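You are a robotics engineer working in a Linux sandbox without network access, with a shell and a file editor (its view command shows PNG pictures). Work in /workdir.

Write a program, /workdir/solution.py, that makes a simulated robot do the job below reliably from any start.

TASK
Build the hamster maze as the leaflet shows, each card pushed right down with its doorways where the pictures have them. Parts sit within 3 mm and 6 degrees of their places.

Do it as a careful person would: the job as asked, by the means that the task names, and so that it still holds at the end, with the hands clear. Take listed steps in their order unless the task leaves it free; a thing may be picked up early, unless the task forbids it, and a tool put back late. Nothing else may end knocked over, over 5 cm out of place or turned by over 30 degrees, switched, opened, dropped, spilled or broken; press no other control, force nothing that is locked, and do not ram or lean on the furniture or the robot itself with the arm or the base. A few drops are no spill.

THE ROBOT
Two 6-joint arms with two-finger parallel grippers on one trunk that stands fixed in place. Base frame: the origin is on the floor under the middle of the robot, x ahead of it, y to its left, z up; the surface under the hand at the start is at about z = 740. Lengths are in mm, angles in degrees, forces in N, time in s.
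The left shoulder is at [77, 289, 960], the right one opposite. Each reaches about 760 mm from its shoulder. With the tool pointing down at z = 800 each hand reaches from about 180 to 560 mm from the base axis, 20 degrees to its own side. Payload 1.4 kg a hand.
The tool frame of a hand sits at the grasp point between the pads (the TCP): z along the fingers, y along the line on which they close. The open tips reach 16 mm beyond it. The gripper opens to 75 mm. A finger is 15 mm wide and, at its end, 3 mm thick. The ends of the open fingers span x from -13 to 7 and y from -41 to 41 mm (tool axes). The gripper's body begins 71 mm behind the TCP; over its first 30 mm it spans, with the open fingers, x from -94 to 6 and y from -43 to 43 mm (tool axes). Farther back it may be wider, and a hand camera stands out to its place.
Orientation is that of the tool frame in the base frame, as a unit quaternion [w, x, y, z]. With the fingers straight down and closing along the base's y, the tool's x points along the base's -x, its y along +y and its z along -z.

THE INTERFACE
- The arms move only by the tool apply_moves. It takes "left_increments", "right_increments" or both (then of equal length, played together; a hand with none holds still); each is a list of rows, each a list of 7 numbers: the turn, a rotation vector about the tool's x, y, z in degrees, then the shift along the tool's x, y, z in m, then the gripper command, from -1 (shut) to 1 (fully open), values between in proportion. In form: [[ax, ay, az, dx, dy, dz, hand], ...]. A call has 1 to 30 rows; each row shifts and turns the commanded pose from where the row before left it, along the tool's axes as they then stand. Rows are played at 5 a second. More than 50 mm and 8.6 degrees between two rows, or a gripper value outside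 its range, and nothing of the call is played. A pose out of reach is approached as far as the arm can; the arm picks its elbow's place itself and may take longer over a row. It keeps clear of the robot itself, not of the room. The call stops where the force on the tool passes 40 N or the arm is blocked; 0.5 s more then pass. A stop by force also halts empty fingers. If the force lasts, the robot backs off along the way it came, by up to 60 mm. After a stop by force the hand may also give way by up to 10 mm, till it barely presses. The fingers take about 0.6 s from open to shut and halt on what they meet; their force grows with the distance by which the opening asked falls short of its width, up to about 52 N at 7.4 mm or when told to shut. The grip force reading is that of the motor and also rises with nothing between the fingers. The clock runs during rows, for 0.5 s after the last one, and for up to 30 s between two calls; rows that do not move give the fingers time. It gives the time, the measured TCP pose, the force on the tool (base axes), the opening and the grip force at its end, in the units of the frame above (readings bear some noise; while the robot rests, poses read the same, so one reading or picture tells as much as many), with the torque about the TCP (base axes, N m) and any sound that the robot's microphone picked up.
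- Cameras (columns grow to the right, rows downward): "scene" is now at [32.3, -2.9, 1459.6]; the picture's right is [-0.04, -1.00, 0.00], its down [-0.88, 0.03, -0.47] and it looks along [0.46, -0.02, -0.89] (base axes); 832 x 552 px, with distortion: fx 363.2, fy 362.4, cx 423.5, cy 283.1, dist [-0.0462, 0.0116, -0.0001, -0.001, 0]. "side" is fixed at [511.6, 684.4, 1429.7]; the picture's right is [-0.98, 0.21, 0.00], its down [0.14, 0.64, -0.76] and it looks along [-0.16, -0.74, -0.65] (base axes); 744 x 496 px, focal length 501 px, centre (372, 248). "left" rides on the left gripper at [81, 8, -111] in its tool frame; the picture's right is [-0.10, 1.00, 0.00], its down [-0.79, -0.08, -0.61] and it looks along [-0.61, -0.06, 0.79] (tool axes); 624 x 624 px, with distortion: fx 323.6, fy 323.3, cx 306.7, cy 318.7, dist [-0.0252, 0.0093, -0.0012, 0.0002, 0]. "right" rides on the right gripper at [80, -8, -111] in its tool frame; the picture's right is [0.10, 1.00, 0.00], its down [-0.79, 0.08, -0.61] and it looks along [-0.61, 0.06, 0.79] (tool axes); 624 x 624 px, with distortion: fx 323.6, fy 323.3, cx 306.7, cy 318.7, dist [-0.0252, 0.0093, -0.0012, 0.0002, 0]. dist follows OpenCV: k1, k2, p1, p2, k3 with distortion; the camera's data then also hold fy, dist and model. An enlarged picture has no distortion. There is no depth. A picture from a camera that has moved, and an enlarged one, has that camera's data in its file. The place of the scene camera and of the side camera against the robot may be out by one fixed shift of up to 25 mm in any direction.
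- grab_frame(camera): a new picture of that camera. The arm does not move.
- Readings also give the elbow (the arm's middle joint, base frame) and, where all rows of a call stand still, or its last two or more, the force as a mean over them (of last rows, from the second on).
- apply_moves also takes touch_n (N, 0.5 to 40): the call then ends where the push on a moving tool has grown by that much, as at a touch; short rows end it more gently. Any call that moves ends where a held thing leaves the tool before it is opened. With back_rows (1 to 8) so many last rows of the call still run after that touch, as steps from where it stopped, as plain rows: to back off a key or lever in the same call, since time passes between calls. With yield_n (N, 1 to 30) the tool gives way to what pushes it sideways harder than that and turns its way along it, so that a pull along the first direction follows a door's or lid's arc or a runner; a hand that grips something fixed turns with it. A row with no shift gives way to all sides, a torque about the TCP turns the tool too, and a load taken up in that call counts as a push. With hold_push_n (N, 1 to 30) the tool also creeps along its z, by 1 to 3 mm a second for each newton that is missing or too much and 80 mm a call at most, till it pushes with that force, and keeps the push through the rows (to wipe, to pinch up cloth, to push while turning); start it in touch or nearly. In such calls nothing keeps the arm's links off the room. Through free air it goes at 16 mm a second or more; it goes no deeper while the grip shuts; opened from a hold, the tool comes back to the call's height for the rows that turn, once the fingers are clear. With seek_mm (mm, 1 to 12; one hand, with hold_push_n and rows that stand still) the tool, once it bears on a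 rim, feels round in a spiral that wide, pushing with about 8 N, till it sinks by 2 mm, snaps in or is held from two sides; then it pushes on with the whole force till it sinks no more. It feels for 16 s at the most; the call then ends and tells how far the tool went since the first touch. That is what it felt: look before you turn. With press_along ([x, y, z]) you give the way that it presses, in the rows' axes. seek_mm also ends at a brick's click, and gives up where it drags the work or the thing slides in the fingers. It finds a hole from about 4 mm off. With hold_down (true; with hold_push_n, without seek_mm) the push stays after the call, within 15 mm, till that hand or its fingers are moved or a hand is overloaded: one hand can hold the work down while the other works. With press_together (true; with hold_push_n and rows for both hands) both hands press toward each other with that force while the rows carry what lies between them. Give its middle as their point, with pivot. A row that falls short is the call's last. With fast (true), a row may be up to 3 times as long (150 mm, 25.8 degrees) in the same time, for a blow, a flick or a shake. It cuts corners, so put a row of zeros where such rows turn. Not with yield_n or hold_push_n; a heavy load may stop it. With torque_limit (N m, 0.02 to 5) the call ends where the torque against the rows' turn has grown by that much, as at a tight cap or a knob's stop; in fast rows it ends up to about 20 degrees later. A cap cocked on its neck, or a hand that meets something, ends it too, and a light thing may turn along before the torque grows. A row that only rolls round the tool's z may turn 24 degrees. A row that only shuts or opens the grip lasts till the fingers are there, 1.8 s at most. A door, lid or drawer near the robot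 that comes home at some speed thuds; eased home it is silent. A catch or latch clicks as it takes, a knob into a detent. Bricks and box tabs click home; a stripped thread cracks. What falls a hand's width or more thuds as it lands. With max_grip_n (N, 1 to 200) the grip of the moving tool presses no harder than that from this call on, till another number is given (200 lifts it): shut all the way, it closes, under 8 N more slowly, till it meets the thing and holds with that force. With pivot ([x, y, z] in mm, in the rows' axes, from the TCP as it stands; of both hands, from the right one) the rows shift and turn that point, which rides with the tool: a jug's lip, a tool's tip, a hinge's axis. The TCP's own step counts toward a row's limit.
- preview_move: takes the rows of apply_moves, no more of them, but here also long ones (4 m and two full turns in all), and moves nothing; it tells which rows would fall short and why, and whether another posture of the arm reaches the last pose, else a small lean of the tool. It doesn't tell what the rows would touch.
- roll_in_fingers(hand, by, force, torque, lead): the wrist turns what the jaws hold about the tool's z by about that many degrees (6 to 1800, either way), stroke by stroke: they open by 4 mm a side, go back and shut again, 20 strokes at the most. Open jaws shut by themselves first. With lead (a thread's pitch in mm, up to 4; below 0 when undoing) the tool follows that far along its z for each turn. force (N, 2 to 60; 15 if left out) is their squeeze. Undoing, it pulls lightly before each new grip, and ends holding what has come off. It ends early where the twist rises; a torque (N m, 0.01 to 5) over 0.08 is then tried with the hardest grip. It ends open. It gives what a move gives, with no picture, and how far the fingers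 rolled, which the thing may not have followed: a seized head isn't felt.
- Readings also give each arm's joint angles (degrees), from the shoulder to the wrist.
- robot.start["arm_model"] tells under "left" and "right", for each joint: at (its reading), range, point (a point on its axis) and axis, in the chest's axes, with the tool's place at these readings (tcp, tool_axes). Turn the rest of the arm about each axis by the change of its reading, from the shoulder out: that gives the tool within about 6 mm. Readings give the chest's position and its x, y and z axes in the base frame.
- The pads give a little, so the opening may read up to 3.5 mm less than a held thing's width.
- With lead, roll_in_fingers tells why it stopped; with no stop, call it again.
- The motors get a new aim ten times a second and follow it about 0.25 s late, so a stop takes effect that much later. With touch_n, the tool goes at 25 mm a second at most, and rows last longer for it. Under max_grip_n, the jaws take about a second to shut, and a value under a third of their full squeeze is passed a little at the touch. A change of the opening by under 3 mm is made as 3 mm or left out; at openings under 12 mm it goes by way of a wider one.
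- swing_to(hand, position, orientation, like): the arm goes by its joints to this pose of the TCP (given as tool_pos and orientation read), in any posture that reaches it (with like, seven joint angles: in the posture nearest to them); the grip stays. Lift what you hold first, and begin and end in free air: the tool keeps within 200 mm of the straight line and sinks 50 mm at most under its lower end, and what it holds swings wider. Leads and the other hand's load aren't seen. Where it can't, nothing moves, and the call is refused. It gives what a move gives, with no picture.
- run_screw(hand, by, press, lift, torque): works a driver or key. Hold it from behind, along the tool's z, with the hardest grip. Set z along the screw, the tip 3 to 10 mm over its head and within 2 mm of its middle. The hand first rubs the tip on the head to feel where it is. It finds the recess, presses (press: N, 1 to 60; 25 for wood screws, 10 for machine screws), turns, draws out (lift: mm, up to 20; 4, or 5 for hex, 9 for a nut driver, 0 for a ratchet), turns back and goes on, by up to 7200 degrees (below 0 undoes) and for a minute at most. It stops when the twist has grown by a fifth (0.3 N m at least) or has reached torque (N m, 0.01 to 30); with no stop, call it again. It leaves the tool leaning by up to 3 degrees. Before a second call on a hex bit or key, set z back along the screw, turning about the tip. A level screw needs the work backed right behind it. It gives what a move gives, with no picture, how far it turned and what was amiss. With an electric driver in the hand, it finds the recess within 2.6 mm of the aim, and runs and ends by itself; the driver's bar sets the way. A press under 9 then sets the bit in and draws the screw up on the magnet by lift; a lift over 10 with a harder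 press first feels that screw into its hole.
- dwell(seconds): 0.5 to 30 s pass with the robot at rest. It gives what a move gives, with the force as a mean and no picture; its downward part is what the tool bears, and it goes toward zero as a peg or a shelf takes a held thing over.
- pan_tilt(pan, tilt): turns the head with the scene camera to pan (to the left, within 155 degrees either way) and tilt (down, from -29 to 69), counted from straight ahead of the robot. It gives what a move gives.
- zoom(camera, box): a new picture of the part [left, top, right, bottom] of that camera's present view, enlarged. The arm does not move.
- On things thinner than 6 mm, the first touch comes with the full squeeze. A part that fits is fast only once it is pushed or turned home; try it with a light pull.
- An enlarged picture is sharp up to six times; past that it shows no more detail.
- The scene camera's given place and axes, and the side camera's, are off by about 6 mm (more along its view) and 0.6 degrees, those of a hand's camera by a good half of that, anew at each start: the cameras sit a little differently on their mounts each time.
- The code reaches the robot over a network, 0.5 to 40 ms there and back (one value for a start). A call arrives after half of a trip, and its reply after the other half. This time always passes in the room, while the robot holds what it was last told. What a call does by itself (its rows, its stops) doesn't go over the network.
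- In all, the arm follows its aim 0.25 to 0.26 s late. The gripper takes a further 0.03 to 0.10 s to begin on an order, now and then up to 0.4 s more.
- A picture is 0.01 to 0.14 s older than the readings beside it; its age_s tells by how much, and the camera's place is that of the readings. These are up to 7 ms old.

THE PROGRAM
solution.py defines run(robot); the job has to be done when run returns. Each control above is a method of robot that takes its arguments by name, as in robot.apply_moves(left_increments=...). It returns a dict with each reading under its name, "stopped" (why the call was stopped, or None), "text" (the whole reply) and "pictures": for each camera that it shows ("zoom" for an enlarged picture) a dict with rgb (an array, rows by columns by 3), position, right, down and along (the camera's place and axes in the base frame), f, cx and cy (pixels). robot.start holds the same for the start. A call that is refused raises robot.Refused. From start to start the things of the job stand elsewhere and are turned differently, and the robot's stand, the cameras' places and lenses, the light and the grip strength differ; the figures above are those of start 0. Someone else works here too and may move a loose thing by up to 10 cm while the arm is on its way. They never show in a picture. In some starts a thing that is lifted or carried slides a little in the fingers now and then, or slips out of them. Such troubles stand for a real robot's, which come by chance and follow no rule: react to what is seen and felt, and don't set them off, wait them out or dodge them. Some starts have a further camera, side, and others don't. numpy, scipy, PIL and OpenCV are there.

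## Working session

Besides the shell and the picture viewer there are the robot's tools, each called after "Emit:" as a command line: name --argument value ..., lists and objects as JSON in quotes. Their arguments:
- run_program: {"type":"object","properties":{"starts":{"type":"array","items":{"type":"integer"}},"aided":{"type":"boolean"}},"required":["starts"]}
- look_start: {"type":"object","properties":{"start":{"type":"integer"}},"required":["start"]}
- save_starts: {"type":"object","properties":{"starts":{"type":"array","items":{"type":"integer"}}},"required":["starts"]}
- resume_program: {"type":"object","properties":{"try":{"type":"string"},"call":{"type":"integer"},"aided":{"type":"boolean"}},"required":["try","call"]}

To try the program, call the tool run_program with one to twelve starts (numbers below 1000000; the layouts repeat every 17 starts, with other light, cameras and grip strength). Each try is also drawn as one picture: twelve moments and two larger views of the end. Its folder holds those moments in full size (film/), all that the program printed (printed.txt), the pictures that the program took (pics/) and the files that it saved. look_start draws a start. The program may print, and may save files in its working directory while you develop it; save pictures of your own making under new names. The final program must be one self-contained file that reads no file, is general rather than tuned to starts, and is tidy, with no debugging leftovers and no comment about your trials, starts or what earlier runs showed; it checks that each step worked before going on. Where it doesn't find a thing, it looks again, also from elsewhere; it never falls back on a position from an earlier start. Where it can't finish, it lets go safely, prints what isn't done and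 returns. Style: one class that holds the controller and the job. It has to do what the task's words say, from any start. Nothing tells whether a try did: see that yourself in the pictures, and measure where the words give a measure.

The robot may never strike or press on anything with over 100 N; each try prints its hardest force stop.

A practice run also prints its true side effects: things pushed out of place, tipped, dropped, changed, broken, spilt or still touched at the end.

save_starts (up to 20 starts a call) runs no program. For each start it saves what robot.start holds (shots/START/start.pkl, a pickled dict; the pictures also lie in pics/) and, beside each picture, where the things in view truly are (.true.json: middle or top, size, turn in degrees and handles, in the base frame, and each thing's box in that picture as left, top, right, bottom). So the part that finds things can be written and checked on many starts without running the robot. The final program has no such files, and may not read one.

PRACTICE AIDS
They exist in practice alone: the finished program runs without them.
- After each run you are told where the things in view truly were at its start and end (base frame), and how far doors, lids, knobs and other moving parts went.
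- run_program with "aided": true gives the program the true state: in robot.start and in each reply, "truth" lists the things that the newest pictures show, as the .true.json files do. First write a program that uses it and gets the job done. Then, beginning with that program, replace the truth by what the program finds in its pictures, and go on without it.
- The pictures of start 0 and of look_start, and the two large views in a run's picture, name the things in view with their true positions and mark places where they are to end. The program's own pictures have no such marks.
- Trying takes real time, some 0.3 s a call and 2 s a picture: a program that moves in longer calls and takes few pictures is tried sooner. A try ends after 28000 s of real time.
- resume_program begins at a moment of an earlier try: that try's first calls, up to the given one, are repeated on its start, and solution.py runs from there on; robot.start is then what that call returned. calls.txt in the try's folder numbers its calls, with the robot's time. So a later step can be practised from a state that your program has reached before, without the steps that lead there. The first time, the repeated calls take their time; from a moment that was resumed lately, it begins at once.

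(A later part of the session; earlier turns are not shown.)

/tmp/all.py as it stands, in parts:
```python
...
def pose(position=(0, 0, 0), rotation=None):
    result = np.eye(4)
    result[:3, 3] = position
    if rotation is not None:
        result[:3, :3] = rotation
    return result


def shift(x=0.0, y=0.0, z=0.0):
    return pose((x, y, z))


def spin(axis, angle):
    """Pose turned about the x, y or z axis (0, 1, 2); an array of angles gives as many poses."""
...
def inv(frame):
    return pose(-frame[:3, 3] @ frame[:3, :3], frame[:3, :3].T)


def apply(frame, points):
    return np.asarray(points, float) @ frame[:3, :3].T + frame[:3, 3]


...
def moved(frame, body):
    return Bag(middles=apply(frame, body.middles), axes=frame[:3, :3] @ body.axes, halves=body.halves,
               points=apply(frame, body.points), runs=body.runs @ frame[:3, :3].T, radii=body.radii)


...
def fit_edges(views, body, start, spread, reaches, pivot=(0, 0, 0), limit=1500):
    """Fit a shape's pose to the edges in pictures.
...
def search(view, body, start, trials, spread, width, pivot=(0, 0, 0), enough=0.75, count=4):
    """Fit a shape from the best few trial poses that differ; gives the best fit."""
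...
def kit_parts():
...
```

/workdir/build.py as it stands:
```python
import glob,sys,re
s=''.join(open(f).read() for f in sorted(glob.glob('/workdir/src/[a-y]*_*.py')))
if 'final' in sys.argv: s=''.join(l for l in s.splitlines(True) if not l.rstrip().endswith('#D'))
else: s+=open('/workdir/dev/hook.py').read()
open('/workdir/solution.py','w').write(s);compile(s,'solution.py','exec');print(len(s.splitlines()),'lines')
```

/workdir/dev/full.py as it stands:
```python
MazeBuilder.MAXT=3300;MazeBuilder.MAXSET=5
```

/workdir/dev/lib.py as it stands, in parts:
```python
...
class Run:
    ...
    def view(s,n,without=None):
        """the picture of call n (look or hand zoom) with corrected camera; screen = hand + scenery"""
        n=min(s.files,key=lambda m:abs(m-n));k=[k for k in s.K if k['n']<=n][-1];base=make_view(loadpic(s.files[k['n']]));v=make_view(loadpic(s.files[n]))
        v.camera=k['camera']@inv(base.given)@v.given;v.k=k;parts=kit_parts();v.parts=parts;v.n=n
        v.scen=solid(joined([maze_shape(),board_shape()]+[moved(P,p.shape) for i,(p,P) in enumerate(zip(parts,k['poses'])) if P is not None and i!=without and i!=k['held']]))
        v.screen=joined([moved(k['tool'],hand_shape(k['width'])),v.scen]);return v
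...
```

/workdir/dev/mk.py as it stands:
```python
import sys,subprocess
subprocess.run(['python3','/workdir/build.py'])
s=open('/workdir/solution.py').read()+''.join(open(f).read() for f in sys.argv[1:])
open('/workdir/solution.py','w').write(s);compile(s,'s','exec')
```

View /tmp/a.png

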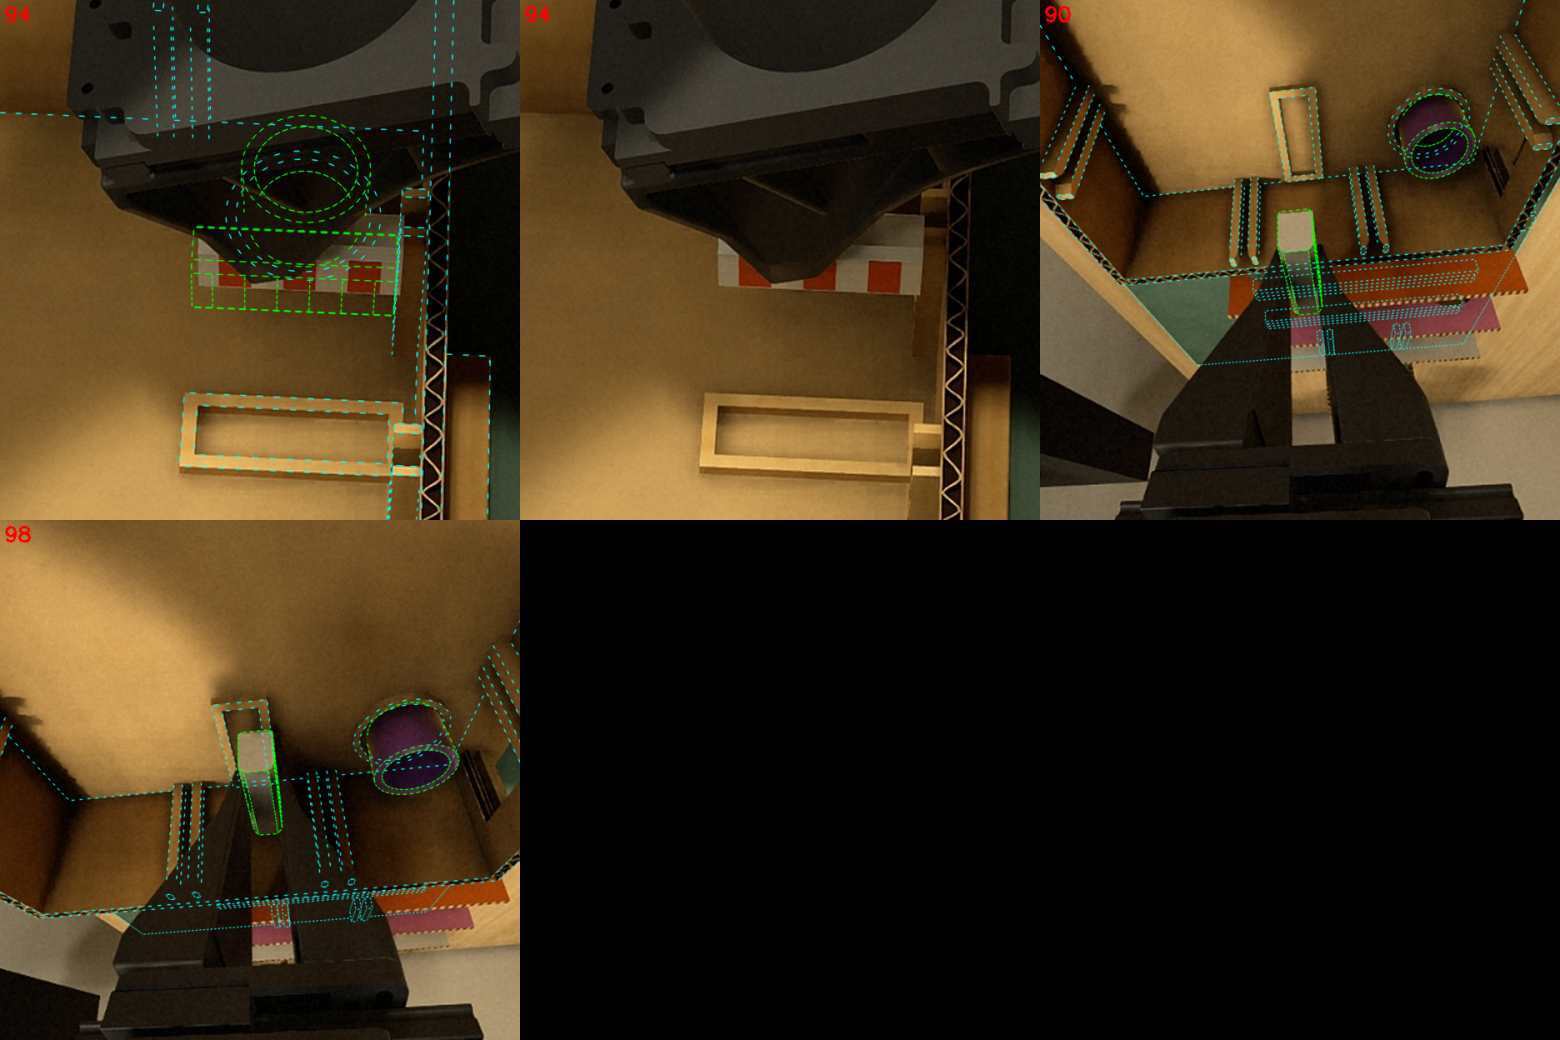

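```bash
cd /workdir && for s in 51 35 36 54 38 39 40 41 127 77 44 45 46 47 48 49 50; do echo "== $s"; ./L $s | awk '$2=="PICK"{p=$3" "$4} $2=="closely"{c=$0; getline; if (p ~ /cup|hurdle/) print p, substr(c,1,110), "|", $6,$7,$8,$9}' | cut -c1-170; done; ls runs/*_start48 | tail -8; sed -n 86,100p $(ls -d runs/*_start48 | tail -1)/calls.txt
```

```text
== 51
purple cup  51 closely 0.78 79 [0.68 -0.01 -0.92 0.2 -0.59 0.] slid 0.84 86 [0.88 -2.58 -1.29] 3.98 SLID | [0.78 0.85 1.08] tilt
right hurdle  128 closely 0.77 110 [0.34 0.08 0.48 -0.09 0. -0.15] slid 0.78 107 [0.17 0.5 0.58] 0.56  | [0.54 0.58 -0.04] tilt
left hurdle  244 closely 0.77 115 [-0.84 0.02 0.36 -0.07 -0.17 0.12] slid 0.77 113 [-0.63 0.33 -0.89] 0.56  | [0.65 0.03 -0.7] tilt
== 35
purple cup  48 closely 0.71 60 [0.56 -0.07 -0.16 0.11 -0.06 0.03] slid 0.74 64 [0.05 0.11 -0.48] 1.7  | [-0.86 -0.97 0.33] tilt
right hurdle  97 closely 0.74 108 [-0.66 0.15 -0.54 -0.12 -0.47 -0.41] slid 0.8 110 [-0.3 -0.31 -1.78] 0.98  | [1.63 0.15 -1.13] tilt
left hurdle  193 closely 0.78 103 [0.08 0.03 -0.1 -0.15 0.19 0.25] slid 0.77 102 [0.19 -0.26 0.05] 0.44  | [1.49 -1.03 -2.06] tilt
== 36
purple cup  50 closely 0.64 53 [0.1 0.03 -0.06 -0.01 -0.22 -0.02] slid 0.67 57 [-0.02 0.12 -0.7] 0.8  | [1.53 -1.22 0.85] tilt
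right hurdle  128 closely 0.91 190 [-0.67 -0.03 1.41 -0.08 -1.75 0.1] slid 0.92 191 [-0.4 1.28 -2.74] 0.78  | [1.5 -0.22 -1.1] tilt
left hurdle  202 closely 0.93 171 [-0.29 0.08 0.29 0.08 0.3 -0.13] slid 0.93 171 [-0.26 0.31 0.23] 0.11  | [0.21 0.19 -0.11] tilt
== 54
right hurdle  174 closely 0.8 147 [1.42 -0.02 -0.2 0.03 -0.33 0.1] slid 0.77 142 [1.07 -0.16 0.69] 0.94  | [0.34 -0.32 0.02] tilt
right hurdle  192 closely 0.84 88 [-1.36 0.02 0.23 0.02 -0.02 -0.04] slid 0.57 55 [-0.12 -0.65 -3.61] 3.41  | [0.55 -0.09 0.53] tilt
left hurdle  246 closely 0.86 151 [0.28 0.01 -0.03 -0.04 0.72 0.18] slid 0.86 151 [0.11 0.03 1.25] 0.47  | [-0.03 0.24 -0.02] tilt
purple cup  289 closely 0.89 83 [-0. 0.02 0.33 -0.09 -0.27 0.] slid 0.91 84 [-0.03 0.52 -0.46] 0.64  | [0.12 0.47 0.4] tilt
== 38
purple cup  48 closely 0.62 53 [0.88 -0.06 0.2 0.15 -0.75 0.03] slid 0.59 51 [0.25 1.07 -3.25] 4.19  | [-0.59 0.44 0.7] tilt
right hurdle  95 closely 0.65 90 [-0.2 0.12 0.83 0.04 0.46 -0.01] slid 0.76 119 [-0.54 2.66 2.26] 6.4 SLID | [0.75 -0.18 -0.16] tilt
right hurdle  116 closely 0.78 104 [0.31 0.01 -0.1 0.23 0.1 0.09] slid 0.75 102 [-0.31 0.47 2.09] 2.98  | [0.24 0.51 -2.21] tilt
left hurdle  168 closely 0.71 128 [-0.5 0.03 2.06 0.13 -1.23 -0.03] slid 0.82 154 [0.01 2.5 -3.01] 2.29  | [0.11 0.29 -0.13] tilt
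left hurdle  183 closely 0.73 84 [0.36 0.07 0.96 0.02 -0.41 -0.15] slid 0.72 85 [0.49 1.01 -0.71] 0.32  | [-0.37 0.36 -0.35] tilt
== 39
purple cup  52 closely 0.69 65 [0.41 0.02 -0.04 -0.02 0.01 -0.01] slid 0.71 67 [0.37 -0.21 0.52] 0.47  | [-0.35 0.4 0.37] tilt
right hurdle  124 closely 0.87 145 [-0.08 0.12 -0.75 -0.08 0.42 0.14] slid 0.87 145 [-0.09 -0.79 0.5] 0.13  | [0.16 0.01 0.4] tilt
right hurdle  140 closely 0.87 136 [0.42 -0. 0.24 0.03 0.59 0.27] slid 0.85 131 [0.3 0.28 1.11] 0.39  | [0.59 0.14 -0.26] tilt
left hurdle  273 closely 0.8 154 [-0.38 -0.12 2.33 0.11 -0.12 0.13] slid 0.8 155 [-0.51 2.52 0.39] 0.53  | [0.05 0.11 -0.34] tilt
== 40
purple cup  119 closely 0.55 37 [-0.11 0.01 -0.32 0.01 -0. -0.] slid 0.59 39 [-0.01 -2.51 -0.83] 6.07  | [0.93 -0.32 1.07] tilt
right hurdle  167 closely 0.86 156 [-0.6 0.03 0.97 0.08 2.39 0.6] slid 0.88 160 [-0.44 1.53 2.1] 1.48  | [0.4 -0. 0.28] tilt
left hurdle  217 closely 0.85 161 [-1.14 0.02 -0.06 -0.12 0.03 -0.05] slid 0.83 156 [-0.79 -0.07 -0.99] 1.18  | [0.95 0.26 -0.67] tilt
== 41
purple cup  46 closely 0.63 43 [0.19 -0.04 -0.68 -0.02 -0.08 0.02] slid 0.66 45 [0.01 -0.72 -0.04] 0.4  | [0.24 -1.76 -0.83] tilt
right hurdle  161 closely 0.8 126 [-0.56 -0.06 -0.64 -0.01 0.22 -0.03] slid 0.79 125 [-0.56 -0.7 0.24] 0.1  | [0.71 -0.34 -0.49] tilt
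right hurdle  173 closely 0.6 51 [0.67 0.14 1.22 -0.15 0.11 0.1] slid 0.62 53 [0.07 0.88 1.95] 1.38  | [0.09 -0.25 -1.15] tilt
left hurdle  212 closely 0.87 149 [0.04 0.02 1.6 0. -0.61 -0.13] slid 0.88 153 [0.08 1.68 -0.82] 0.21  | [0.54 -0.15 -0.39] tilt
== 127
purple cup  80 closely 0.59 39 [0.18 0.12 -0.45 -0.1 -2.29 -0.03] slid 0.6 41 [-0. -0.35 -3.06] 1.21  | [-0.11 -0.07 0.19] tilt
right hurdle  200 closely 0.76 138 [-0.48 0.13 2.25 -0.22 0.04 -0.04] slid 0.76 141 [-0.36 2.47 -0.3] 0.42  | [0.4 0.83 1.83] tilt
right hurdle  244 closely 0.43 81 [0.64 -0.24 -1.82 0.13 0.66 -0.28] slid 0.49 99 [-0.16 -1.75 3.25] 2.3  | [-0.85 6.53 2.04] tilt
right hurdle  262 closely 0.42 54 [0.85 -0.08 0.33 -0.02 0.24 -0.24] slid 0.57 72 [-0.03 -2.11 3.84] 6.72 SLID | [-0.86 7.24 -0.94] tilt
right hurdle  277 closely 0.43 35 [-0.01 -0.04 0.31 0.03 0.02 -0.01] slid 0.44 35 [-0.01 0.45 0.06] 0.15  | [0.05 6.72 0.1] tilt
right hurdle  289 closely 0.36 29 [0.04 -0.01 0.24 0.04 -0.28 0.13] slid 0.39 32 [-0.22 0.83 0.9] 1.28  | [0.2 6.94 -0.68] tilt
right hurdle  305 closely 0.39 34 [0.13 -0.03 0.26 0.08 -0.45 0.15] slid 0.44 37 [0.13 0.35 -0.58] 0.21  | [0.03 7.18 -0.63] tilt
right hurdle  326 closely 0.4 32 [-0.02 -0.05 0.24 0.04 -0.47 0.13] slid 0.41 33 [0.08 0.28 -0.97] 0.32  | [-0.41 7.52 -0.73] tilt
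right hurdle  342 closely 0.42 33 [-0.08 0.02 0.68 -0.05 -0.49 0.18] slid 0.43 34 [0.07 0.72 -1.25] 0.49  | [-0.41 7.21 -0.2] tilt
right hurdle  358 closely 0.42 35 [0.08 0.01 0.28 0.06 -0.31 0.1] slid 0.44 36 [0.14 0.16 -0.92] 0.54  | [0.29 7.33 -0.14] tilt
right hurdle  408 closely 0.83 140 [1.52 0.08 -0.08 -0.19 -1.01 -0.1] slid 0.59 97 [0.25 -1.9 2.49] 3.79  | [-0.33 0.04 1.02] tilt
left hurdle  458 closely 0.61 86 [-0.04 0.03 0.02 -0.02 0.25 0.03] slid 0.69 90 [0.05 -3.11 2.16] 7.64 SLID | [1.17 -0.67 -2.67] tilt
left hurdle  475 closely 0.82 29 [0.75 -0.02 0.75 -0.01 0.29 -0.04] slid 0.85 30 [0.01 1.31 1.9] 2.58  | [0.05 -0.5 -2.] tilt
left hurdle  487 closely 0.88 30 [-0.33 -0.05 0.44 0.08 0.08 0.07] slid 0.83 39 [-0.06 1.18 -2.36] 2.95  | [0.04 -0.93 -1.05] tilt
== 77
purple cup  47 closely 0.69 50 [0.18 0.13 -0.1 -0.02 -0.76 -0.05] slid 0.79 56 [0.32 -0.09 -1.29] 0.4  | [0.19 0.73 -0.49] tilt
right hurdle  147 closely 0.89 204 [-0.23 -0.03 -0.14 -0.08 0.73 -0.2] slid 0.89 203 [-0.21 -0.13 0.73] 0.06  | [0.88 0.23 -0.89] tilt
left hurdle  273 closely 0.83 170 [-1.2 -0.21 1.24 -0.03 -0.46 0.12] slid 0.79 164 [-0.57 1.08 -2.31] 1.4  | [-0.42 0.02 1.37] tilt
== 44
purple cup  80 closely 0.82 83 [0.04 -0.04 0.43 -0.1 -0.34 -0.01] slid 0.82 83 [0.02 0.65 -0.41] 0.46  | [0.58 0.43 0.79] tilt
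right hurdle  123 closely 0.67 97 [-1.53 0.03 0.7 -0.12 -0.49 0.12] slid 0.6 82 [0.11 -1.74 3.15] 9.2  | [2.42 0.42 1.81] tilt
right hurdle  141 closely 0.92 121 [1.28 0.05 -0.79 0.05 1.11 0.16] slid 0.85 113 [0.31 -1.9 4.39] 2.12  | [-0.15 0.36 -0.63] tilt
left hurdle  265 closely 0.83 116 [0.21 0.05 -0.41 -0.05 0.48 0.] slid 0.86 120 [0.02 -0.41 -0.12] 1.39  | [0.94 -1.68 -1.] tilt
== 45
purple cup  87 closely 0.64 43 [0.1 0.02 -0.42 -0.02 -1.54 -0.01] slid 0.79 54 [-0.27 -0.29 -3.] 2.57 SLID | [0.32 1.46 -0.64] tilt
right hurdle  135 closely 0.83 159 [-0.6 -0.15 0.96 -0.04 -0.17 0.06] slid 0.86 170 [-0.48 1.04 -0.61] 0.43  | [-0.44 0.76 1.11] tilt
left hurdle  190 closely 0.67 128 [0.17 0.06 -0.86 -0.03 -0.07 -0.11] slid 0.85 168 [-0.21 2.67 0.91] 9.32 SLID | [-1.7 -0.07 2.85] tilt
== 46
purple cup  111 closely 0.59 40 [0.1 -0.03 -1.13 -0.01 -0.23 0.01] slid 0.67 45 [0.01 -1.21 -0.66] 0.98  | [1.2 -0.76 -0.45] tilt
right hurdle  286 closely 0.71 109 [0.48 -0.02 1.35 -0.05 0.88 0.19] slid 0.75 118 [0.37 1.64 1.32] 0.77  | [0.04 -0.06 -0.31] tilt
left hurdle  333 closely 0.88 100 [-0.03 0.06 0.38 -0.17 0.1 0.22] slid 0.88 99 [-0.04 0.42 0.12] 0.11  | [0.87 -0.25 -0.77] tilt
== 47
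purple cup  45 closely 0.57 46 [-0.16 0.02 -0.18 0.05 0.1 -0.01] slid 0.6 49 [-0.37 0.2 -0.87] 1.63  | [-0.34 0.15 -1.03] tilt
right hurdle  92 closely 0.83 144 [-1.7 -0.05 1.11 0.11 0.2 0.21] slid 0.55 95 [-0.38 2.19 -3.36] 3.34  | [-0.3 0.56 1.41] tilt
right hurdle  107 closely 0.9 146 [1.29 0.1 -1. -0.13 0.03 0.06] slid 0.78 130 [0.59 -1.56 1.99] 1.55  | [0.36 -0.18 -0.36] tilt
right hurdle  118 closely 0.89 116 [0.31 -0.02 -0.02 -0.08 0.13 0.3] slid 0.89 116 [0.18 -0.01 0.56] 0.5  | [-0.26 -0.05 -0.6] tilt
left hurdle  161 closely 0.77 157 [-0.24 0.09 -1.31 -0.3 0.55 0.28] slid 0.78 150 [0.18 -1.89 -0.78] 1.78  | [0.81 -0.17 -0.38] tilt
== 48
purple cup  47 closely 0.67 59 [0.28 0.03 0.27 -0.02 -0.74 -0.02] slid 0.65 58 [0.25 0.44 -1.37] 0.81  | [-0.1 0.75 0.93] tilt
right hurdle  94 closely 0.53 87 [-1.13 0.02 0.61 -0.1 -0.21 0.27] slid 0.52 62 [-0.13 -6.4 -3.57] 19.07  | [4.44 -0.19 2.15] tilt
left hurdle  154 closely 0.8 142 [0.05 -0.08 1.4 0.01 -0.24 0.01] slid 0.81 145 [0.2 1.41 -0.64] 0.54  | [0.11 -0.56 0.44] tilt
== 49
purple cup  46 closely 0.57 55 [0.03 0.03 -0.01 0.03 -0.13 -0.01] slid 0.57 56 [0.13 0.61 -1.9] 2.13  | [1.53 -0.28 0.78] tilt
right hurdle  188 closely 0.75 130 [0.66 0.07 -0.55 -0.01 0.35 0.21] slid 0.74 127 [0.41 -0.84 0.97] 0.6  | [-0.33 -0.09 0.23] tilt
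left hurdle  278 closely 0.85 145 [-0.74 -0.01 0.48 -0.18 -0.08 -0.03] slid 0.84 146 [-0.39 0.5 -0.89] 1.2  | [0.83 -0.04 -0.99] tilt
== 50
purple cup  58 closely 0.35 30 [0.09 -0.05 0.07 0.01 -0.06 0.03] slid 0.6 58 [0.16 1.19 -5.21] 6.74 SLID | [0.86 -0.59 -0.6] tilt
right hurdle  106 closely 0.81 142 [-0.76 0.05 0.3 0. 0.01 0.15] slid 0.77 136 [-0.52 0.59 -0.74] 0.81  | [0.17 0.16 -0.25] tilt
left hurdle  150 closely 0.78 158 [-1.38 0.1 -0.09 -0.04 -0.1 0.56] slid 0.76 152 [-0.95 -0.16 -1.27] 1.4  | [0.84 0.11 -0.1] tilt
left hurdle  165 closely 0.71 51 [1.17 0.09 0.08 -0.04 1.04 0.11] slid 0.76 55 [0.33 0.08 3.47] 2.2  | [0.2 -0.02 0.23] tilt
calls.txt
film
film.png
log.pkl
log.txt
pics
printed.txt
solution.py
86 171.4 s apply_moves
87 171.4 s grab_frame
88 178.6 s apply_moves
89 180.6 s apply_moves
90 180.7 s grab_frame
91 181.8 s pan_tilt
92 182.8 s dwell
93 182.8 s grab_frame
94 182.9 s zoom
95 184.3 s swing_to
96 185.0 s swing_to
97 189.5 s apply_moves
98 189.6 s grab_frame
99 190.4 s swing_to
100 190.4 s grab_frame
```

```bash
cd /workdir && ./L 127 | awk '$1>=195 && $1<=262' | grep -v " route \| hover " | cut -c1-200
```

```text
 196 look right 0.69 554 [-0.08 -0.39 -0.99 0.26 -0.01 0.1] [0.15 0.09 0.11 0.03]
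 199 overview 0.83 [0. 0.1 0.35 -0.12 -0.03 -0.02]
 200 side view scene 0.79 349 [-0.38 0.13 1.92 0.16 -0.04 0.16] [0.27 0.09 0.46]
 200 closely 0.76 138 [-0.48 0.13 2.25 -0.22 0.04 -0.04] slid 0.76 141 [-0.36 2.47 -0.3] 0.42 
 200 TRUE held minus est [0.4 0.83 1.83] tilt 1 est 0.51
 203 look right 0.64 509 [-0.09 -0.4 0.01 -0.28 -0.08 -0.] [0.09 0.04 0.07 0.03]
 203 held 0.68 44 [0. -0.11 -0. 0.13 0. 0.] slid 0.75 53 [0.03 -1.58 -0.21] 2.31 
 203 TRUE held minus est [0.34 -1.23 2.22] tilt 1 est 1.5
 205 look right 0.62 499 [-0.12 0.21 0.39 -0.08 -0.08 0.06] [0.08 0.03 0.06 0.03]
 205 held 0.43 18 [-0. -0.11 -0. 0.06 -0. 0.02] slid 0.56 24 [-0. -1.91 0.35] 2.39 
 205 TRUE held minus est [1.19 -0.8 2.76] tilt 0 est 0.62
 206 down [-0.54 1.38 0.15 0.42 0.19 0.98]
 206 IN right hurdle True
 212 look right 0.69 552 [-0.21 0.55 0.13 -0.13 -0.26 0.09] [0.11 0.08 0.12 0.03]
 212 TRUE striped hurdle [0. -95. 17.] yaw 89.0 tilt 5 foot 6.0
 213 examine right hurdle [0. -93. 15.] 0.97 133 0.93 [-1.28 -95.87 19.45] [0. 0.12 0.99] [(1.07, 7), (1.03, 0), (0.85, 180), (0.75, 158)]
 213 study [1.07 1.03 0.85 0.75]
 217 look left 0.77 618 [-0.01 -0.97 0.2 -0.12 0.18 0.12] [0.09 0.08 0.08 0.03]
 218 examine right hurdle [-1.28 -95.87 19.45] 0.64 98 0.87 [0.05 -96.08 15.] [0. 0. 1.] [(0.83, 0), (0.8, 180), (0.51, 90), (0.48, 90)]
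 218 study [1.81 1.65 1.07 0.82]
 218 placed False 3.09
 218 PICK right hurdle right 2.8 width 12 span 12 gape 22 [-0. -0. -1.] [0.06 -87.08 30.]
 223 look right 0.64 513 [-0.07 -0.03 -0.52 0.07 -0.43 0.22] [0.1 0.06 0.09 0.03]
 224 follow 0.79 82 0.5 [-2.24 -0. -1.05]
 227 look right 0.59 475 [0.95 -0.83 0.33 -0.39 0.13 0.07] [0.09 0.04 0.07 0.03]
 228 follow 0.85 73 0.32 [-1.29 0.21 0.08]
 231 look right 0.57 396 [-0.27 0.21 -0.56 -0.1 -0.14 -0.15] [0.07 0.03 0.06 0.03]
 232 follow 0.78 48 0.22 [-1.44 0.07 -0.73]
 233 at grasp [0.59 -0.17 0.47 -0.27 0.02 0.11]
 234 width 11.4
 235 look right 0.63 495 [-0.78 -1.18 0.01 0.14 0.08 -0.07] [0.06 0.02 0.06 0.02]
 236 gripped 0.36 6 [-0.14 -0.05 -0.01 -0.13 -0.08 -0.66] [0.66 0.9 0.39 2.83 2.84 1.97] [-0.03 -0.08 -0.02 -0.07 -0.12 -0.66]
 236 gripped 0.36 6 [-0.1 -0.04 -0.01 -0.12 -0.05 -0.79] [0.67 0.9 0.39 2.83 2.84 1.98] [-0.02 -0.09 -0.02 -0.26 -0.11 -0.61]
 236 gripped 0.46 14 [-0.29 -0.1 -0.01 -0.14 -0.53 -0.43] [0.41 1.26 0.4 2.94 1.56 1.11] [-0.08 -0.49 -0.02 -0.95 -0.12 -0.06]
 238 look right 0.72 576 [-0.22 -0.8 -0.71 -0.15 -0.02 -0.13] [0.12 0.08 0.11 0.03]
 238 held 0.56 71 [-0. -0.05 -0. 0.01 0. -0.07] slid 0.55 71 [0.01 -0.17 0.55] 0.38 
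 238 TRUE held minus est [0.06 5.77 0.96] tilt 6 est 0.52
 238 PLACE 1.6 [0. -93. 6.] [0. 0. 1.] True
 240 look right 0.72 575 [0.39 -0.4 0.8 -0.18 -0.02 0.15] [0.11 0.09 0.1 0.03]
 243 overview 0.85 [0.09 0.27 -0.2 -0.09 -0.18 -0.03]
 244 side view scene 0.82 333 [-1. -0.03 1.44 0.07 0.03 0.08] [0.25 0.08 0.48]
 244 closely 0.43 81 [0.64 -0.24 -1.82 0.13 0.66 -0.28] slid 0.49 99 [-0.16 -1.75 3.25] 2.3 
 244 TRUE held minus est [-0.85 6.53 2.04] tilt 5 est 0.42
 247 look right 0.65 503 [0.42 -0.8 -0.09 -0.08 -0.05 0.01] [0.07 0.03 0.06 0.03]
 247 held 0.63 55 [-0. -0.12 -0. 0.07 -0. -0.21] slid 0.58 43 [0.01 -1.65 3.23] 3.26 
 247 TRUE held minus est [0.37 6.16 2.1] tilt 4 est 0.98
 253 look right 0.62 465 [-0.07 0.64 0.43 -0.25 0.06 -0.02] [0.06 0.03 0.06 0.03]
 253 held 0.59 49 [-0. -0.15 -0. 0.07 0. -0.22] slid 0.61 43 [0.02 -2.18 3.57] 4.03 
 253 TRUE held minus est [-0.51 5.79 1.75] tilt 5 est 0.54
 254 look right 0.64 471 [-0.13 0.07 0.11 -0.13 -0. -0.22] [0.07 0.03 0.06 0.03]
 254 held 0.65 55 [-0. -0.14 -0. 0.07 0. -0.19] slid 0.67 48 [0.02 -2.02 4.19] 4.14 
 254 TRUE held minus est [-0.56 6.65 1.74] tilt 5 est 0.57
 255 down [0.12 0.34 2.82 0.27 0.17 2.06]
 256 down [0.01 0.37 2.69 0.27 0.22 2.07]
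 257 down [-0.01 0.38 2.64 0.28 0.21 2.07]
 258 look right 0.61 430 [-0.51 0.06 -0.69 0.01 -0.03 -0.08] [0.06 0.03 0.06 0.03]
 261 overview 0.87 [0.25 0.38 -0.62 -0.05 -0.22 -0.02]
 262 side view scene 0.83 325 [-0.55 -0.22 0.81 0.01 0.07 0.04] [0.19 0.08 0.4]
 262 closely 0.42 54 [0.85 -0.08 0.33 -0.02 0.24 -0.24] slid 0.57 72 [-0.03 -2.11 3.84] 6.72 SLID
 262 TRUE held minus est [-0.86 7.24 -0.94] tilt 5 est 4.02
 262 CAUGHT [-0.74 -0.76 7.3 -1.29 1.04 4.24]
```

```bash
cd /workdir && ls -d runs/*_start48 runs/*_start44 | tail; cat > solution.py <<'E'
import numpy as np
def run(robot):
    r=robot.start
    for k in range(5):
        print(r["time_s"], np.round(r["left_tool_pos"],2), np.round(r["left_joint angles"],2))
        r=robot.dwell(seconds=0.5)
E
cat src/d_arm.py
```

```text
runs/031_start44
runs/035_start48

# ---------------------------------------------------------------- what the readings miss
# An arm's errors: its mount (6), joint offsets (6), sag (6), play (6) and a local rest at the tool (6).

FRICTION = np.array([0.4, 1.5, 1.0, 1.45, 1.15, 0.8])
SCATTER = np.array([0.05, 0.3, 0.22, 0.15, 0.15, 0.12])
PLAY = np.array([0.2, 0.05, 0.02, 0.08, 0.17, 0.07])
SAG = np.array([0, 0.05, 0.02, 0.5, 0.3, 0])
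BLOCKED = 9.0
ROUGHLY = np.array([2.5, 2, 5, 2, 2, 2])
POISED, PARKED = np.array([-8.0, -12, 112, 68, 90, -8]), np.array([0.0, -10, 80, 45, 90, 0])
LOCAL_DOUBT = np.array([0.6, 0.6, 0.6, 0.17, 0.17, 0.17])
ERROR_DOUBT = np.r_[[9] * 3, [1.2] * 3, [2.5] * 6, SAG * 0.6, PLAY * 0.5, LOCAL_DOUBT]


def new_arm(hand):
    return Bag(hand=hand, base=np.eye(4), errors=np.r_[np.zeros(12), SAG, np.zeros(12)],
               covariance=np.diag(ERROR_DOUBT**2), friction=np.array([-FRICTION, FRICTION]), slack=np.zeros(6),
               joints=None, aim=None, width=75.0, grip=1.0, mount=None, seen_at=np.zeros(6), held=None, hold=None,
               shunned=[])


def weight_torques(hand, joints):
    """Torque of the arm's own weight on each joint, in N m."""
    angles = np.radians(np.moveaxis(joints, -1, 0))
    fore, pitch = angles[1] + angles[2], angles[1] + angles[2] + angles[3]
    wrist = (1.05 + 0.52 * np.sin(angles[4])) * np.sin(pitch)
    elbow = 4.95 * np.sin(fore) - 1.44 * np.cos(fore) + wrist
    sway = -0.52 * np.cos(angles[4]) * np.cos(pitch)
    return np.stack([0 * fore, 8.5 * np.sin(angles[1]) + elbow, elbow, wrist, sway, 0 * fore], -1)


def joint_errors(arm, joints, errors):
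    return errors[6:12] + errors[12:18] * weight_torques(arm.hand, joints) + errors[18:24] * arm.slack


def arm_mount(arm, errors):
    shoulder = shift(60, 300 * SIDES[arm.hand], 960)
    return arm.base @ shoulder @ nudge(errors[:6]) @ inv(shoulder)


def tool_at(arm, joints=None, errors=None):
    """True pose of the tool in the kit's frame, by default as the arm stands."""
    joints, errors = arm.joints if joints is None else joints, arm.errors if errors is None else errors
    return arm_mount(arm, errors) @ forward(arm.hand, joints + joint_errors(arm, joints, errors)) @ nudge(errors[24:])


def joints_for(arm, tools):
    """Joint readings that bring the tool to true poses, and the leeway there (mm; a degree counts as 2)."""
    true, reach = inverse(arm.hand, inv(arm_mount(arm, arm.errors)) @ tools @ inv(nudge(arm.errors[24:])))
    joints = true - joint_errors(arm, true - joint_errors(arm, true, arm.errors), arm.errors)
    limits = np.minimum(np.minimum(joints, true) - JOINT_LOW, JOINT_HIGH - np.maximum(joints, true)).min(-1)
    return joints, np.min([reach, spare_reach(joints[..., 2]), 2 * limits], 0)


def body_room(arm, joints, width):
    """How far a hand keeps from the robot's platform and from its own shoulder, both as read and in truth."""
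    both = np.array([joints, joints + joint_errors(arm, joints, arm.errors)])
    points = carried(forward(arm.hand, both), hand_corners(width))
    column = [(60, 300 * SIDES[arm.hand], z) for z in (872, 1000)]
    platform, shoulder = (np.linalg.norm(points - points.clip(*box), axis=-1) for box in (PLATFORM, column))
    return np.minimum(platform, shoulder - 68).min((0, -1))


def shunning(arm, joints):
    """What it costs to go again to about a posture that has led to a setback."""
    return sum(8 * np.exp(-np.square(joints - other).sum(-1) / 20**2) for other in arm.shunned)


def dipped(arm, joints, point, z):
    """Joint angles with the shoulder alone turned so that a point of the tool comes to a height."""
    for _ in range(2):
        here, there = ((tool_at(arm, joints + [0, k, 0, 0, 0, 0]) @ point)[2, 3] for k in (0, 1))
        joints = joints + [0, (z - here) / (there - here), 0, 0, 0, 0]
    return joints


def foresee(arm):
    """Let the local rest fade with the way gone since the last look; gives slopes and doubt of the tool's pose."""
    kept = 0.9 * np.exp(-size(arm.joints - arm.seen_at) / 15)
    fade = np.r_[np.ones(24), [kept] * 6]
    arm.errors, arm.seen_at = arm.errors * fade, arm.joints
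    arm.covariance = arm.covariance * np.outer(fade, fade) + np.diag((1 - fade**2) * ERROR_DOUBT**2)
    slopes = slopes_of(lambda errors: tool_at(arm, errors=errors), arm.errors)
    return slopes @ arm.covariance @ slopes.T


def learn(arm, tool, doubt):
    """Kalman step of an arm's errors toward a tool pose that a picture has shown."""
    errors = arm.errors
    for _ in range(2):
        slopes = slopes_of(lambda values: tool_at(arm, errors=values), errors)
        miss = gap(tool_at(arm, errors=errors), tool) + slopes @ (errors - arm.errors)
        gain = arm.covariance @ slopes.T @ np.linalg.inv(slopes @ arm.covariance @ slopes.T + np.diag(doubt**2))
        errors = arm.errors + gain @ miss
    arm.errors, arm.covariance = errors, arm.covariance - gain @ slopes @ arm.covariance
```

Emit:
resume_program --try "035_start48" --call 89

```text
start 48: the program ran to its end; ended at 186 s after 5 calls; force stops 0; side effects: maze hurdle0 is still touched; picture: runs/036_start48/film.png
truly, at the start (base frame, mm): striped hurdle middle [358.0, 427.0, 766.0], turned -61.0 degrees; striped hurdle middle [289.0, 284.0, 766.0], turned -112.0 degrees; purple treat cup middle [482.0, 519.0, 751.0], turned -179.0 degrees; blue maze card middle [438.0, 300.0, 785.0], turned 0.0 degrees; yellow maze card middle [438.0, 362.0, 785.0], turned 0.0 degrees; pink maze card middle [458.0, -122.0, 785.0], turned 0.0 degrees; white maze card middle [458.0, -174.0, 785.0], turned 0.0 degrees; orange maze card middle [458.0, -70.0, 785.0], turned 0.0 degrees; green start gate middle [498.0, -235.0, 795.0], turned -90.0 degrees; red goal gate middle [423.0, -235.0, 795.0], turned -90.0 degrees; black maze flag middle [523.0, 437.0, 814.0], turned -90.0 degrees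; maze base middle [423.0, 110.0, 788.0], turned -90.0 degrees; hamster maze kit board middle [423.0, 110.0, 758.0], turned -90.0 degrees
truly, at the end (base frame, mm): striped hurdle middle [426.0, 16.0, 843.0], turned -90.0 degrees; striped hurdle middle [289.0, 284.0, 766.0], turned -112.0 degrees; purple treat cup middle [486.0, 17.0, 774.0], turned -164.0 degrees; blue maze card middle [438.0, 300.0, 785.0], turned 0.0 degrees; yellow maze card middle [438.0, 362.0, 785.0], turned 0.0 degrees; pink maze card middle [458.0, -122.0, 785.0], turned 0.0 degrees; white maze card middle [458.0, -174.0, 785.0], turned 0.0 degrees; orange maze card middle [458.0, -70.0, 785.0], turned 0.0 degrees; green start gate middle [498.0, -235.0, 795.0], turned -90.0 degrees; red goal gate middle [423.0, -235.0, 795.0], turned -90.0 degrees; black maze flag middle [523.0, 437.0, 814.0], turned -90.0 degrees; maze base middle [423.0, 110.0, 788.0], turned -90.0 degrees; hamster maze kit board middle [423.0, 110.0, 758.0], turned -90.0 degrees; hamster maze leaflet middle [723.0, 60.0, 873.0], turned -80.0 degrees
180.6 [422.9  29.4 856.2] [ 34.9  38.9   0.   80.   49.5  73.2 -53.1]
181.6 [426.3  27.2 857.3] [ 34.9  39.3   0.   79.1  49.6  73.3 -53.1]
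182.6 [426.4  27.1 857.4] [ 34.9  39.3   0.   79.   49.6  73.3 -53.1]
183.6 [426.4  27.  857.4] [ 34.9  39.3   0.   79.   49.6  73.3 -53.1]
184.6 [426.5  26.9 857.4] [ 34.9  39.3   0.   79.   49.6  73.3 -53.1]
```

```bash
cd /workdir && cp src_ok1/../dev/full.py /tmp/ 2>/dev/null; python3 dev/mk.py dev/full.py; cat > dev/t70.py <<'E'
exec(open('/workdir/dev/lib.py').read())
import re
rows=[]
for s in '51 35 36 54 38 39 40 41 127 77 44 45 46 47 48 49 50'.split():
    d=[d for d in sorted(glob.glob('/workdir/runs/*_start'+s)) if glob.glob(d+'/log.txt')][-1]
    K,T=pickle.load(open(d+'/log.pkl','rb'));L=[l.split(None,1) for l in open(d+'/log.txt') if l.split() and l.split()[0].isdigit()]
    parts=kit_parts();name=None;hold0=None;errs=[]
    for n,l in L:
        n=int(n)
        if l.startswith('PICK'): name=l.split()[2];w=l.split('width')[1].split()[0];hold0=None;errs=[];first=True
        if name!='hurdle': continue
        if l.startswith('closely') and first:
            hold0=[k for k in K if k['n']<=n][-1]['hold'];skip=n;sl='SLID' in l
        if 'TRUE held' in l and hold0 is not None and n!=skip and first:
            k=[k for k in K if k['n']==n]
            if k:
                k=k[0];e=np.array(re.search(r'\[(.*?)\]',l).group(1).split(),float)
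                true=apply(k['tool']@k['hold'],[0,0,9])+e
                errs.append(np.r_[e,true-apply(k['tool']@hold0,[0,0,9])])
        if l.startswith('down') and first and errs:
            first=False;m=np.mean(errs,0);rows.append(m);print(s,n,w,m[:3],m[3:],sl)
r=np.array(rows);print(np.sqrt((r**2).mean(0)),np.median(np.abs(r),0))
E
python3 dev/t70.py
```

```text
2036 lines
51 139 12 [0.46 0.47 0.66] [0.37 0.14 0.18] False
51 255 12 [-0.16  0.81  0.8 ] [-0.12 -0.07  0.45] False
35 109 12 [-0.45  1.43 -1.19] [-0.19  0.64 -0.56] False
35 197 12 [-0.02  0.02  0.03] [0.06 0.15 0.15] False
36 147 12 [ 0.4  -1.18  0.83] [ 0.4  -0.08 -0.76] False
36 209 12 [-0.33  0.6   0.46] [-0.26  0.37  0.17] False
54 185 12 [-0.07  1.28 -0.32] [-0.04 -0.06 -0.14] False
54 252 12 [ 0.01  0.47 -0.29] [ 0.04  0.95 -0.23] False
38 109 12 [ 0.02  0.97 -0.56] [ 0.01  0.89 -2.89] True
38 176 12 [-0.12  0.58 -1.17] [-0.12 -0.26 -3.32] False
39 133 12 [0.59 0.76 0.17] [0.7  0.79 0.83] False
39 289 12 [-0.09  0.4   2.18] [-0.19 -0.   -0.16] False
40 171 12 [ 0.13 -0.13 -0.36] [ 0.04 -0.19 -1.82] False
40 224 12 [-0.08  1.17  0.14] [-0.03  0.04  0.19] False
41 165 12 [ 0.42 -0.92 -0.38] [ 0.47 -0.42  0.27] False
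41 216 12 [-0.03  0.57  0.41] [ 0.02  0.49 -1.19] False
127 206 12 [ 0.77 -1.02  2.49] [ 0.56 -0.53  0.24] False
127 255 12 [-0.23  6.2   1.86] [-0.23  6.2   1.86] False
127 414 12 [-0.12  0.35 -0.4 ] [ 0.03  1.62 -0.04] False
127 467 12 [-0.21 -0.18 -2.48] [-0.    0.55  0.67] True
77 160 12 [ 0.02 -0.29  0.37] [ 0.05 -0.31  0.59] False
77 284 12 [0.36 0.84 0.73] [ 0.19 -0.46 -0.55] False
44 134 12 [0.06 1.97 0.62] [0.08 0.32 0.05] False
44 269 12 [-0.47 -0.39 -0.85] [-0.42 -0.05 -0.44] False
45 141 12 [0.17 0.79 1.06] [0.03 0.16 0.13] False
45 201 12 [-0.11  0.18  2.99] [-0.19  0.2   0.34] True
46 295 12 [ 0.18 -0.16  1.61] [0.15 0.5  0.05] False
46 344 12 [0.17 0.12 0.92] [0.29 0.11 0.55] False
47 100 12 [0.44 2.23 0.93] [ 0.34  0.57 -0.21] False
47 168 12 [ 0.04  0.36 -0.54] [0.25 0.3  0.88] False
48 105 12 [0.41 2.48 1.39] [0.42 1.3  0.83] False
48 158 12 [-0.28 -0.22  0.9 ] [-0.34 -0.22 -0.5 ] False
49 202 12 [ 0.4  -0.68 -0.15] [0.41 0.09 0.27] False
49 292 12 [0.19 0.84 0.75] [0.25 0.09 0.26] False
50 113 12 [-0.22  0.56  0.4 ] [-0.19 -0.19  0.11] False
50 158 12 [0.06 1.45 0.17] [0.21 0.04 0.26] False
[0.29 1.41 1.14 0.27 1.16 0.96] [0.18 0.64 0.69 0.19 0.28 0.31]
```

```bash
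cd /workdir && cat > dev/t71.py <<'E'
exec(open('/workdir/dev/lib.py').read())
import re
from multiprocessing import Pool
def one(s):
    out=[]
    d=[d for d in sorted(glob.glob('/workdir/runs/*_start'+s)) if glob.glob(d+'/log.txt')][-1]
    R=Run(d.split('/workdir/')[1]);K=R.K;L=[l.split(None,1) for l in open(d+'/log.txt') if l.split() and l.split()[0].isdigit()]
    parts=kit_parts();name=None;hold0=None
    for n,l in L:
        n=int(n)
        if l.startswith('PICK'): name=l.split()[2];w=l.split('width')[1].split()[0];hold0=None;first=True;res=[]
        if name not in('hurdle','cup'): continue
        if l.startswith('closely') and first:
            hold0=[k for k in K if k['n']<=n][-1]['hold'];skip=n
        if 'TRUE held' in l and hold0 is not None and n!=skip and first:
            k=[k for k in K if k['n']==n]
            if k:
                k=k[0];part=parts[k['held']];e=np.array(re.search(r'\[(.*?)\]',l).group(1).split(),float);tilt=float(l.split('tilt')[1].split()[0])
                true=apply(k['tool']@k['hold'],part.middle)+e
                v=R.view(n);tool=k['tool']
                hanging=tool@spin(1,np.degrees(np.arctan2(-tool[2,0],-tool[2,2])));body=moved(inv(hanging)@tool@hold0,part.shape)
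                fits=[fit_edges([v],body,hanging@shift(z=z),[0.05,0.3,3,0.4,3,0.4],(6,4,3,2,2)) for z in (0,3)]
                f=max(fits,key=lambda f:f.share);P=f.pose@inv(hanging)@tool@hold0
                res.append([(true-apply(tool@hold0,part.middle))[2],(true-apply(P,part.middle))[2],f.share,f.count,f.doubt[2],f.doubt[4],tilt,np.degrees(np.arccos(P[2,2].clip(-1,1))),np.degrees(np.arccos((tool@hold0)[2,2].clip(-1,1)))])
        if l.startswith('down') and first and res:
            first=False;out.append((s,n,name,w,np.mean(res,0),np.array(res)[:,1]))
    return out
with Pool(4) as p:
    for o in sum(p.map(one,'51 35 36 54 38 39 40 41 127 77 44 45 46 47 48 49 50'.split()),[]): print(*o)
E
python3 dev/t71.py | sort -k3,3
```

```text
127 85 cup 30.5 [ 0.1   0.23  0.55 37.42  0.11  0.61  1.    1.85  1.02] [0.23]
35 54 cup 30.5 [-0.68 -0.61  0.72 61.95  0.15  0.59  0.    0.65  0.86] [-0.24 -0.99]
36 55 cup 30.5 [-0.46 -0.43  0.61 51.35  0.11  0.47  0.    0.67  0.91] [-0.43]
38 53 cup 30.5 [-0.05  0.14  0.47 41.39  0.13  0.66  1.    1.82  0.48] [0.14]
39 56 cup 30.5 [-0.1   0.1   0.71 60.16  0.16  0.66  0.    1.85  0.99] [0.1]
40 124 cup 30.5 [ 1.02  0.74  0.7  45.    0.11  0.45  7.    0.39  0.44] [0.74]
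41 53 cup 30.5 [-0.03 -0.23  0.68 46.37  0.12  0.53  1.    1.25  0.68] [-0.19 -0.26]
44 84 cup 30.5 [ 0.51  0.7   0.84 86.11  0.58  0.45  1.    1.25  1.33] [0.7]
45 98 cup 30.5 [ 0.28  0.24  0.68 44.94  0.1   0.57  2.5   3.1   2.9 ] [0.28 0.21]
46 115 cup 30.5 [ 1.17  1.26  0.7  48.05  0.11  0.54  2.    0.39  0.51] [1.26]
47 49 cup 30.5 [-0.39 -0.48  0.6  48.55  0.11  0.5   0.    0.32  1.01] [-0.48]
48 50 cup 30.5 [ 0.53  0.85  0.66 59.24  0.14  0.61  1.    0.73  0.32] [0.85]
49 53 cup 30.5 [-0.03  0.2   0.69 63.22  0.18  0.63  1.    2.77  0.88] [0.2]
50 66 cup 30.5 [-1.19 -0.89  0.55 45.41  0.14  0.63  1.    4.09  3.97] [-0.89]
51 57 cup 30.5 [ 2.65  3.54  0.61 62.2   0.79  0.51  2.    1.45  1.03] [3.54]
54 293 cup 30.5 [ 0.14  0.45  0.89 83.15  0.39  0.7   2.    1.61  1.79] [0.45]
77 55 cup 30.5 [-0.24 -0.35  0.77 50.27  0.1   0.45  1.5   1.63  1.64] [ 0.85 -1.54]
127 206 hurdle 12 [ 0.24  0.19  0.65 37.31  1.18  2.2   0.5   1.19  1.22] [0.11 0.28]
127 255 hurdle 12 [ 1.86  0.57  0.62 47.23  1.02  2.39  4.67  0.92  0.7 ] [1.33 0.15 0.23]
127 414 hurdle 12 [-0.04  0.19  0.83 71.63  0.26  0.62  1.    1.12  0.95] [0.1  0.29]
127 467 hurdle 12 [ 0.67  0.75  0.73 32.62  1.1   2.36  2.5   2.59  2.62] [1.23 0.27]
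35 109 hurdle 12 [-0.56 -0.72  0.9  81.54  0.25  0.6   0.    0.45  0.44] [-1.19 -0.26]
35 197 hurdle 12 [ 0.15 -0.28  0.74 60.17  0.6   1.46  2.    1.15  1.49] [-0.28]
36 147 hurdle 12 [-0.76 -0.13  0.69 30.51  1.    2.42  1.33  1.22  1.57] [-0.1   0.19 -0.47]
36 209 hurdle 12 [ 0.17  0.53  0.9  40.33  1.16  2.29  1.    1.88  1.28] [0.73 0.34]
38 109 hurdle 12 [-2.89 -1.7   0.8  69.78  0.23  0.95  1.    1.52  3.11] [-1.5  -1.33 -2.29]
38 176 hurdle 12 [-3.32 -1.32  0.79 56.88  0.99  2.02  4.    1.32  1.34] [-1.16 -1.32 -1.48]
39 133 hurdle 12 [ 0.83  0.58  0.86 76.    0.23  0.56  1.    1.39  1.23] [0.16 1.  ]
39 289 hurdle 12 [-0.16  0.09  0.85 40.6   1.04  2.18  1.33  1.13  1.06] [0.16 0.03 0.09]
40 171 hurdle 12 [-1.82 -0.9   0.82 75.24  0.26  0.62  1.    1.67  3.64] [-0.9]
40 224 hurdle 12 [ 0.19  0.13  0.81 22.74  1.23  2.56  1.    0.89  0.89] [0.19 0.07]
41 165 hurdle 12 [ 0.27  0.13  0.71 40.92  1.04  2.22  1.    1.28  1.5 ] [0.13]
41 216 hurdle 12 [-1.19 -0.11  0.92 52.3   1.03  2.1   2.    1.78  1.28] [-0.11]
44 134 hurdle 12 [ 0.05 -0.03  0.86 78.67  0.25  0.58  1.    0.96  0.88] [-0.17  0.11]
44 269 hurdle 12 [-0.44  0.01  0.9  45.92  1.1   2.3   1.    2.19  1.61] [0.01]
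45 141 hurdle 12 [ 0.13 -0.03  0.86 90.84  0.18  0.51  0.    0.6   0.55] [ 0.01 -0.07]
45 201 hurdle 12 [ 0.34  0.22  0.85 45.85  1.03  2.17  1.    1.04  1.22] [0.17 0.27]
46 295 hurdle 12 [ 0.05 -0.17  0.81 72.94  0.26  0.61  1.    1.73  1.77] [-0.26 -0.08]
46 344 hurdle 12 [ 0.55  0.11  0.9  71.59  0.75  1.65  1.33  1.91  1.34] [-0.25  1.24 -0.67]
47 100 hurdle 12 [-0.21 -0.43  0.82 69.21  0.28  0.61  1.33  1.52  1.28] [-0.47 -0.81 -0.01]
47 168 hurdle 12 [ 0.88  0.23  0.73 76.74  0.84  1.5   1.5   1.24  1.43] [-0.19  0.65]
48 105 hurdle 12 [ 0.83  0.82  0.82 68.3   0.23  0.59  1.    0.65  0.62] [1.   0.71 0.77]
48 158 hurdle 12 [-0.5  -0.1   0.86 48.86  0.96  2.01  1.    1.31  1.13] [-0.1]
49 202 hurdle 12 [ 0.27 -0.04  0.85 64.48  0.4   0.7   1.    1.1   1.09] [-0.2  -0.05  0.12]
49 292 hurdle 12 [ 0.26 -0.14  0.87 34.2   1.17  2.29  1.    1.42  1.21] [ 0.05 -0.25 -0.24]
50 113 hurdle 12 [ 0.11 -0.31  0.75 69.84  0.28  0.79  1.    1.31  1.14] [-0.23 -0.39]
50 158 hurdle 12 [ 0.26  0.69  0.83 22.42  1.22  2.58  1.    1.07  0.83] [0.83 0.56]
51 139 hurdle 12 [ 0.18  0.48  0.65 34.49  0.96  2.17  1.    1.46  1.09] [-0.07  0.51  1.  ]
51 255 hurdle 12 [ 0.45  0.06  0.84 34.9   1.24  2.39  1.    0.9   0.73] [ 0.34 -0.17  0.01]
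54 185 hurdle 12 [-0.14 -0.17  0.8  46.92  1.02  2.09  1.    0.73  0.61] [-0.11 -0.22]
54 252 hurdle 12 [-0.23 -0.64  0.91 85.47  0.6   1.15  1.5   1.61  2.15] [-0.14 -1.13]
77 160 hurdle 12 [ 0.59  0.78  0.7  25.23  1.06  2.38  1.    1.25  1.01] [0.75 0.81 0.77]
77 284 hurdle 12 [-0.55 -0.4   0.94 12.    1.12  2.76  0.5   0.75  0.74] [-0.52 -0.28]
```

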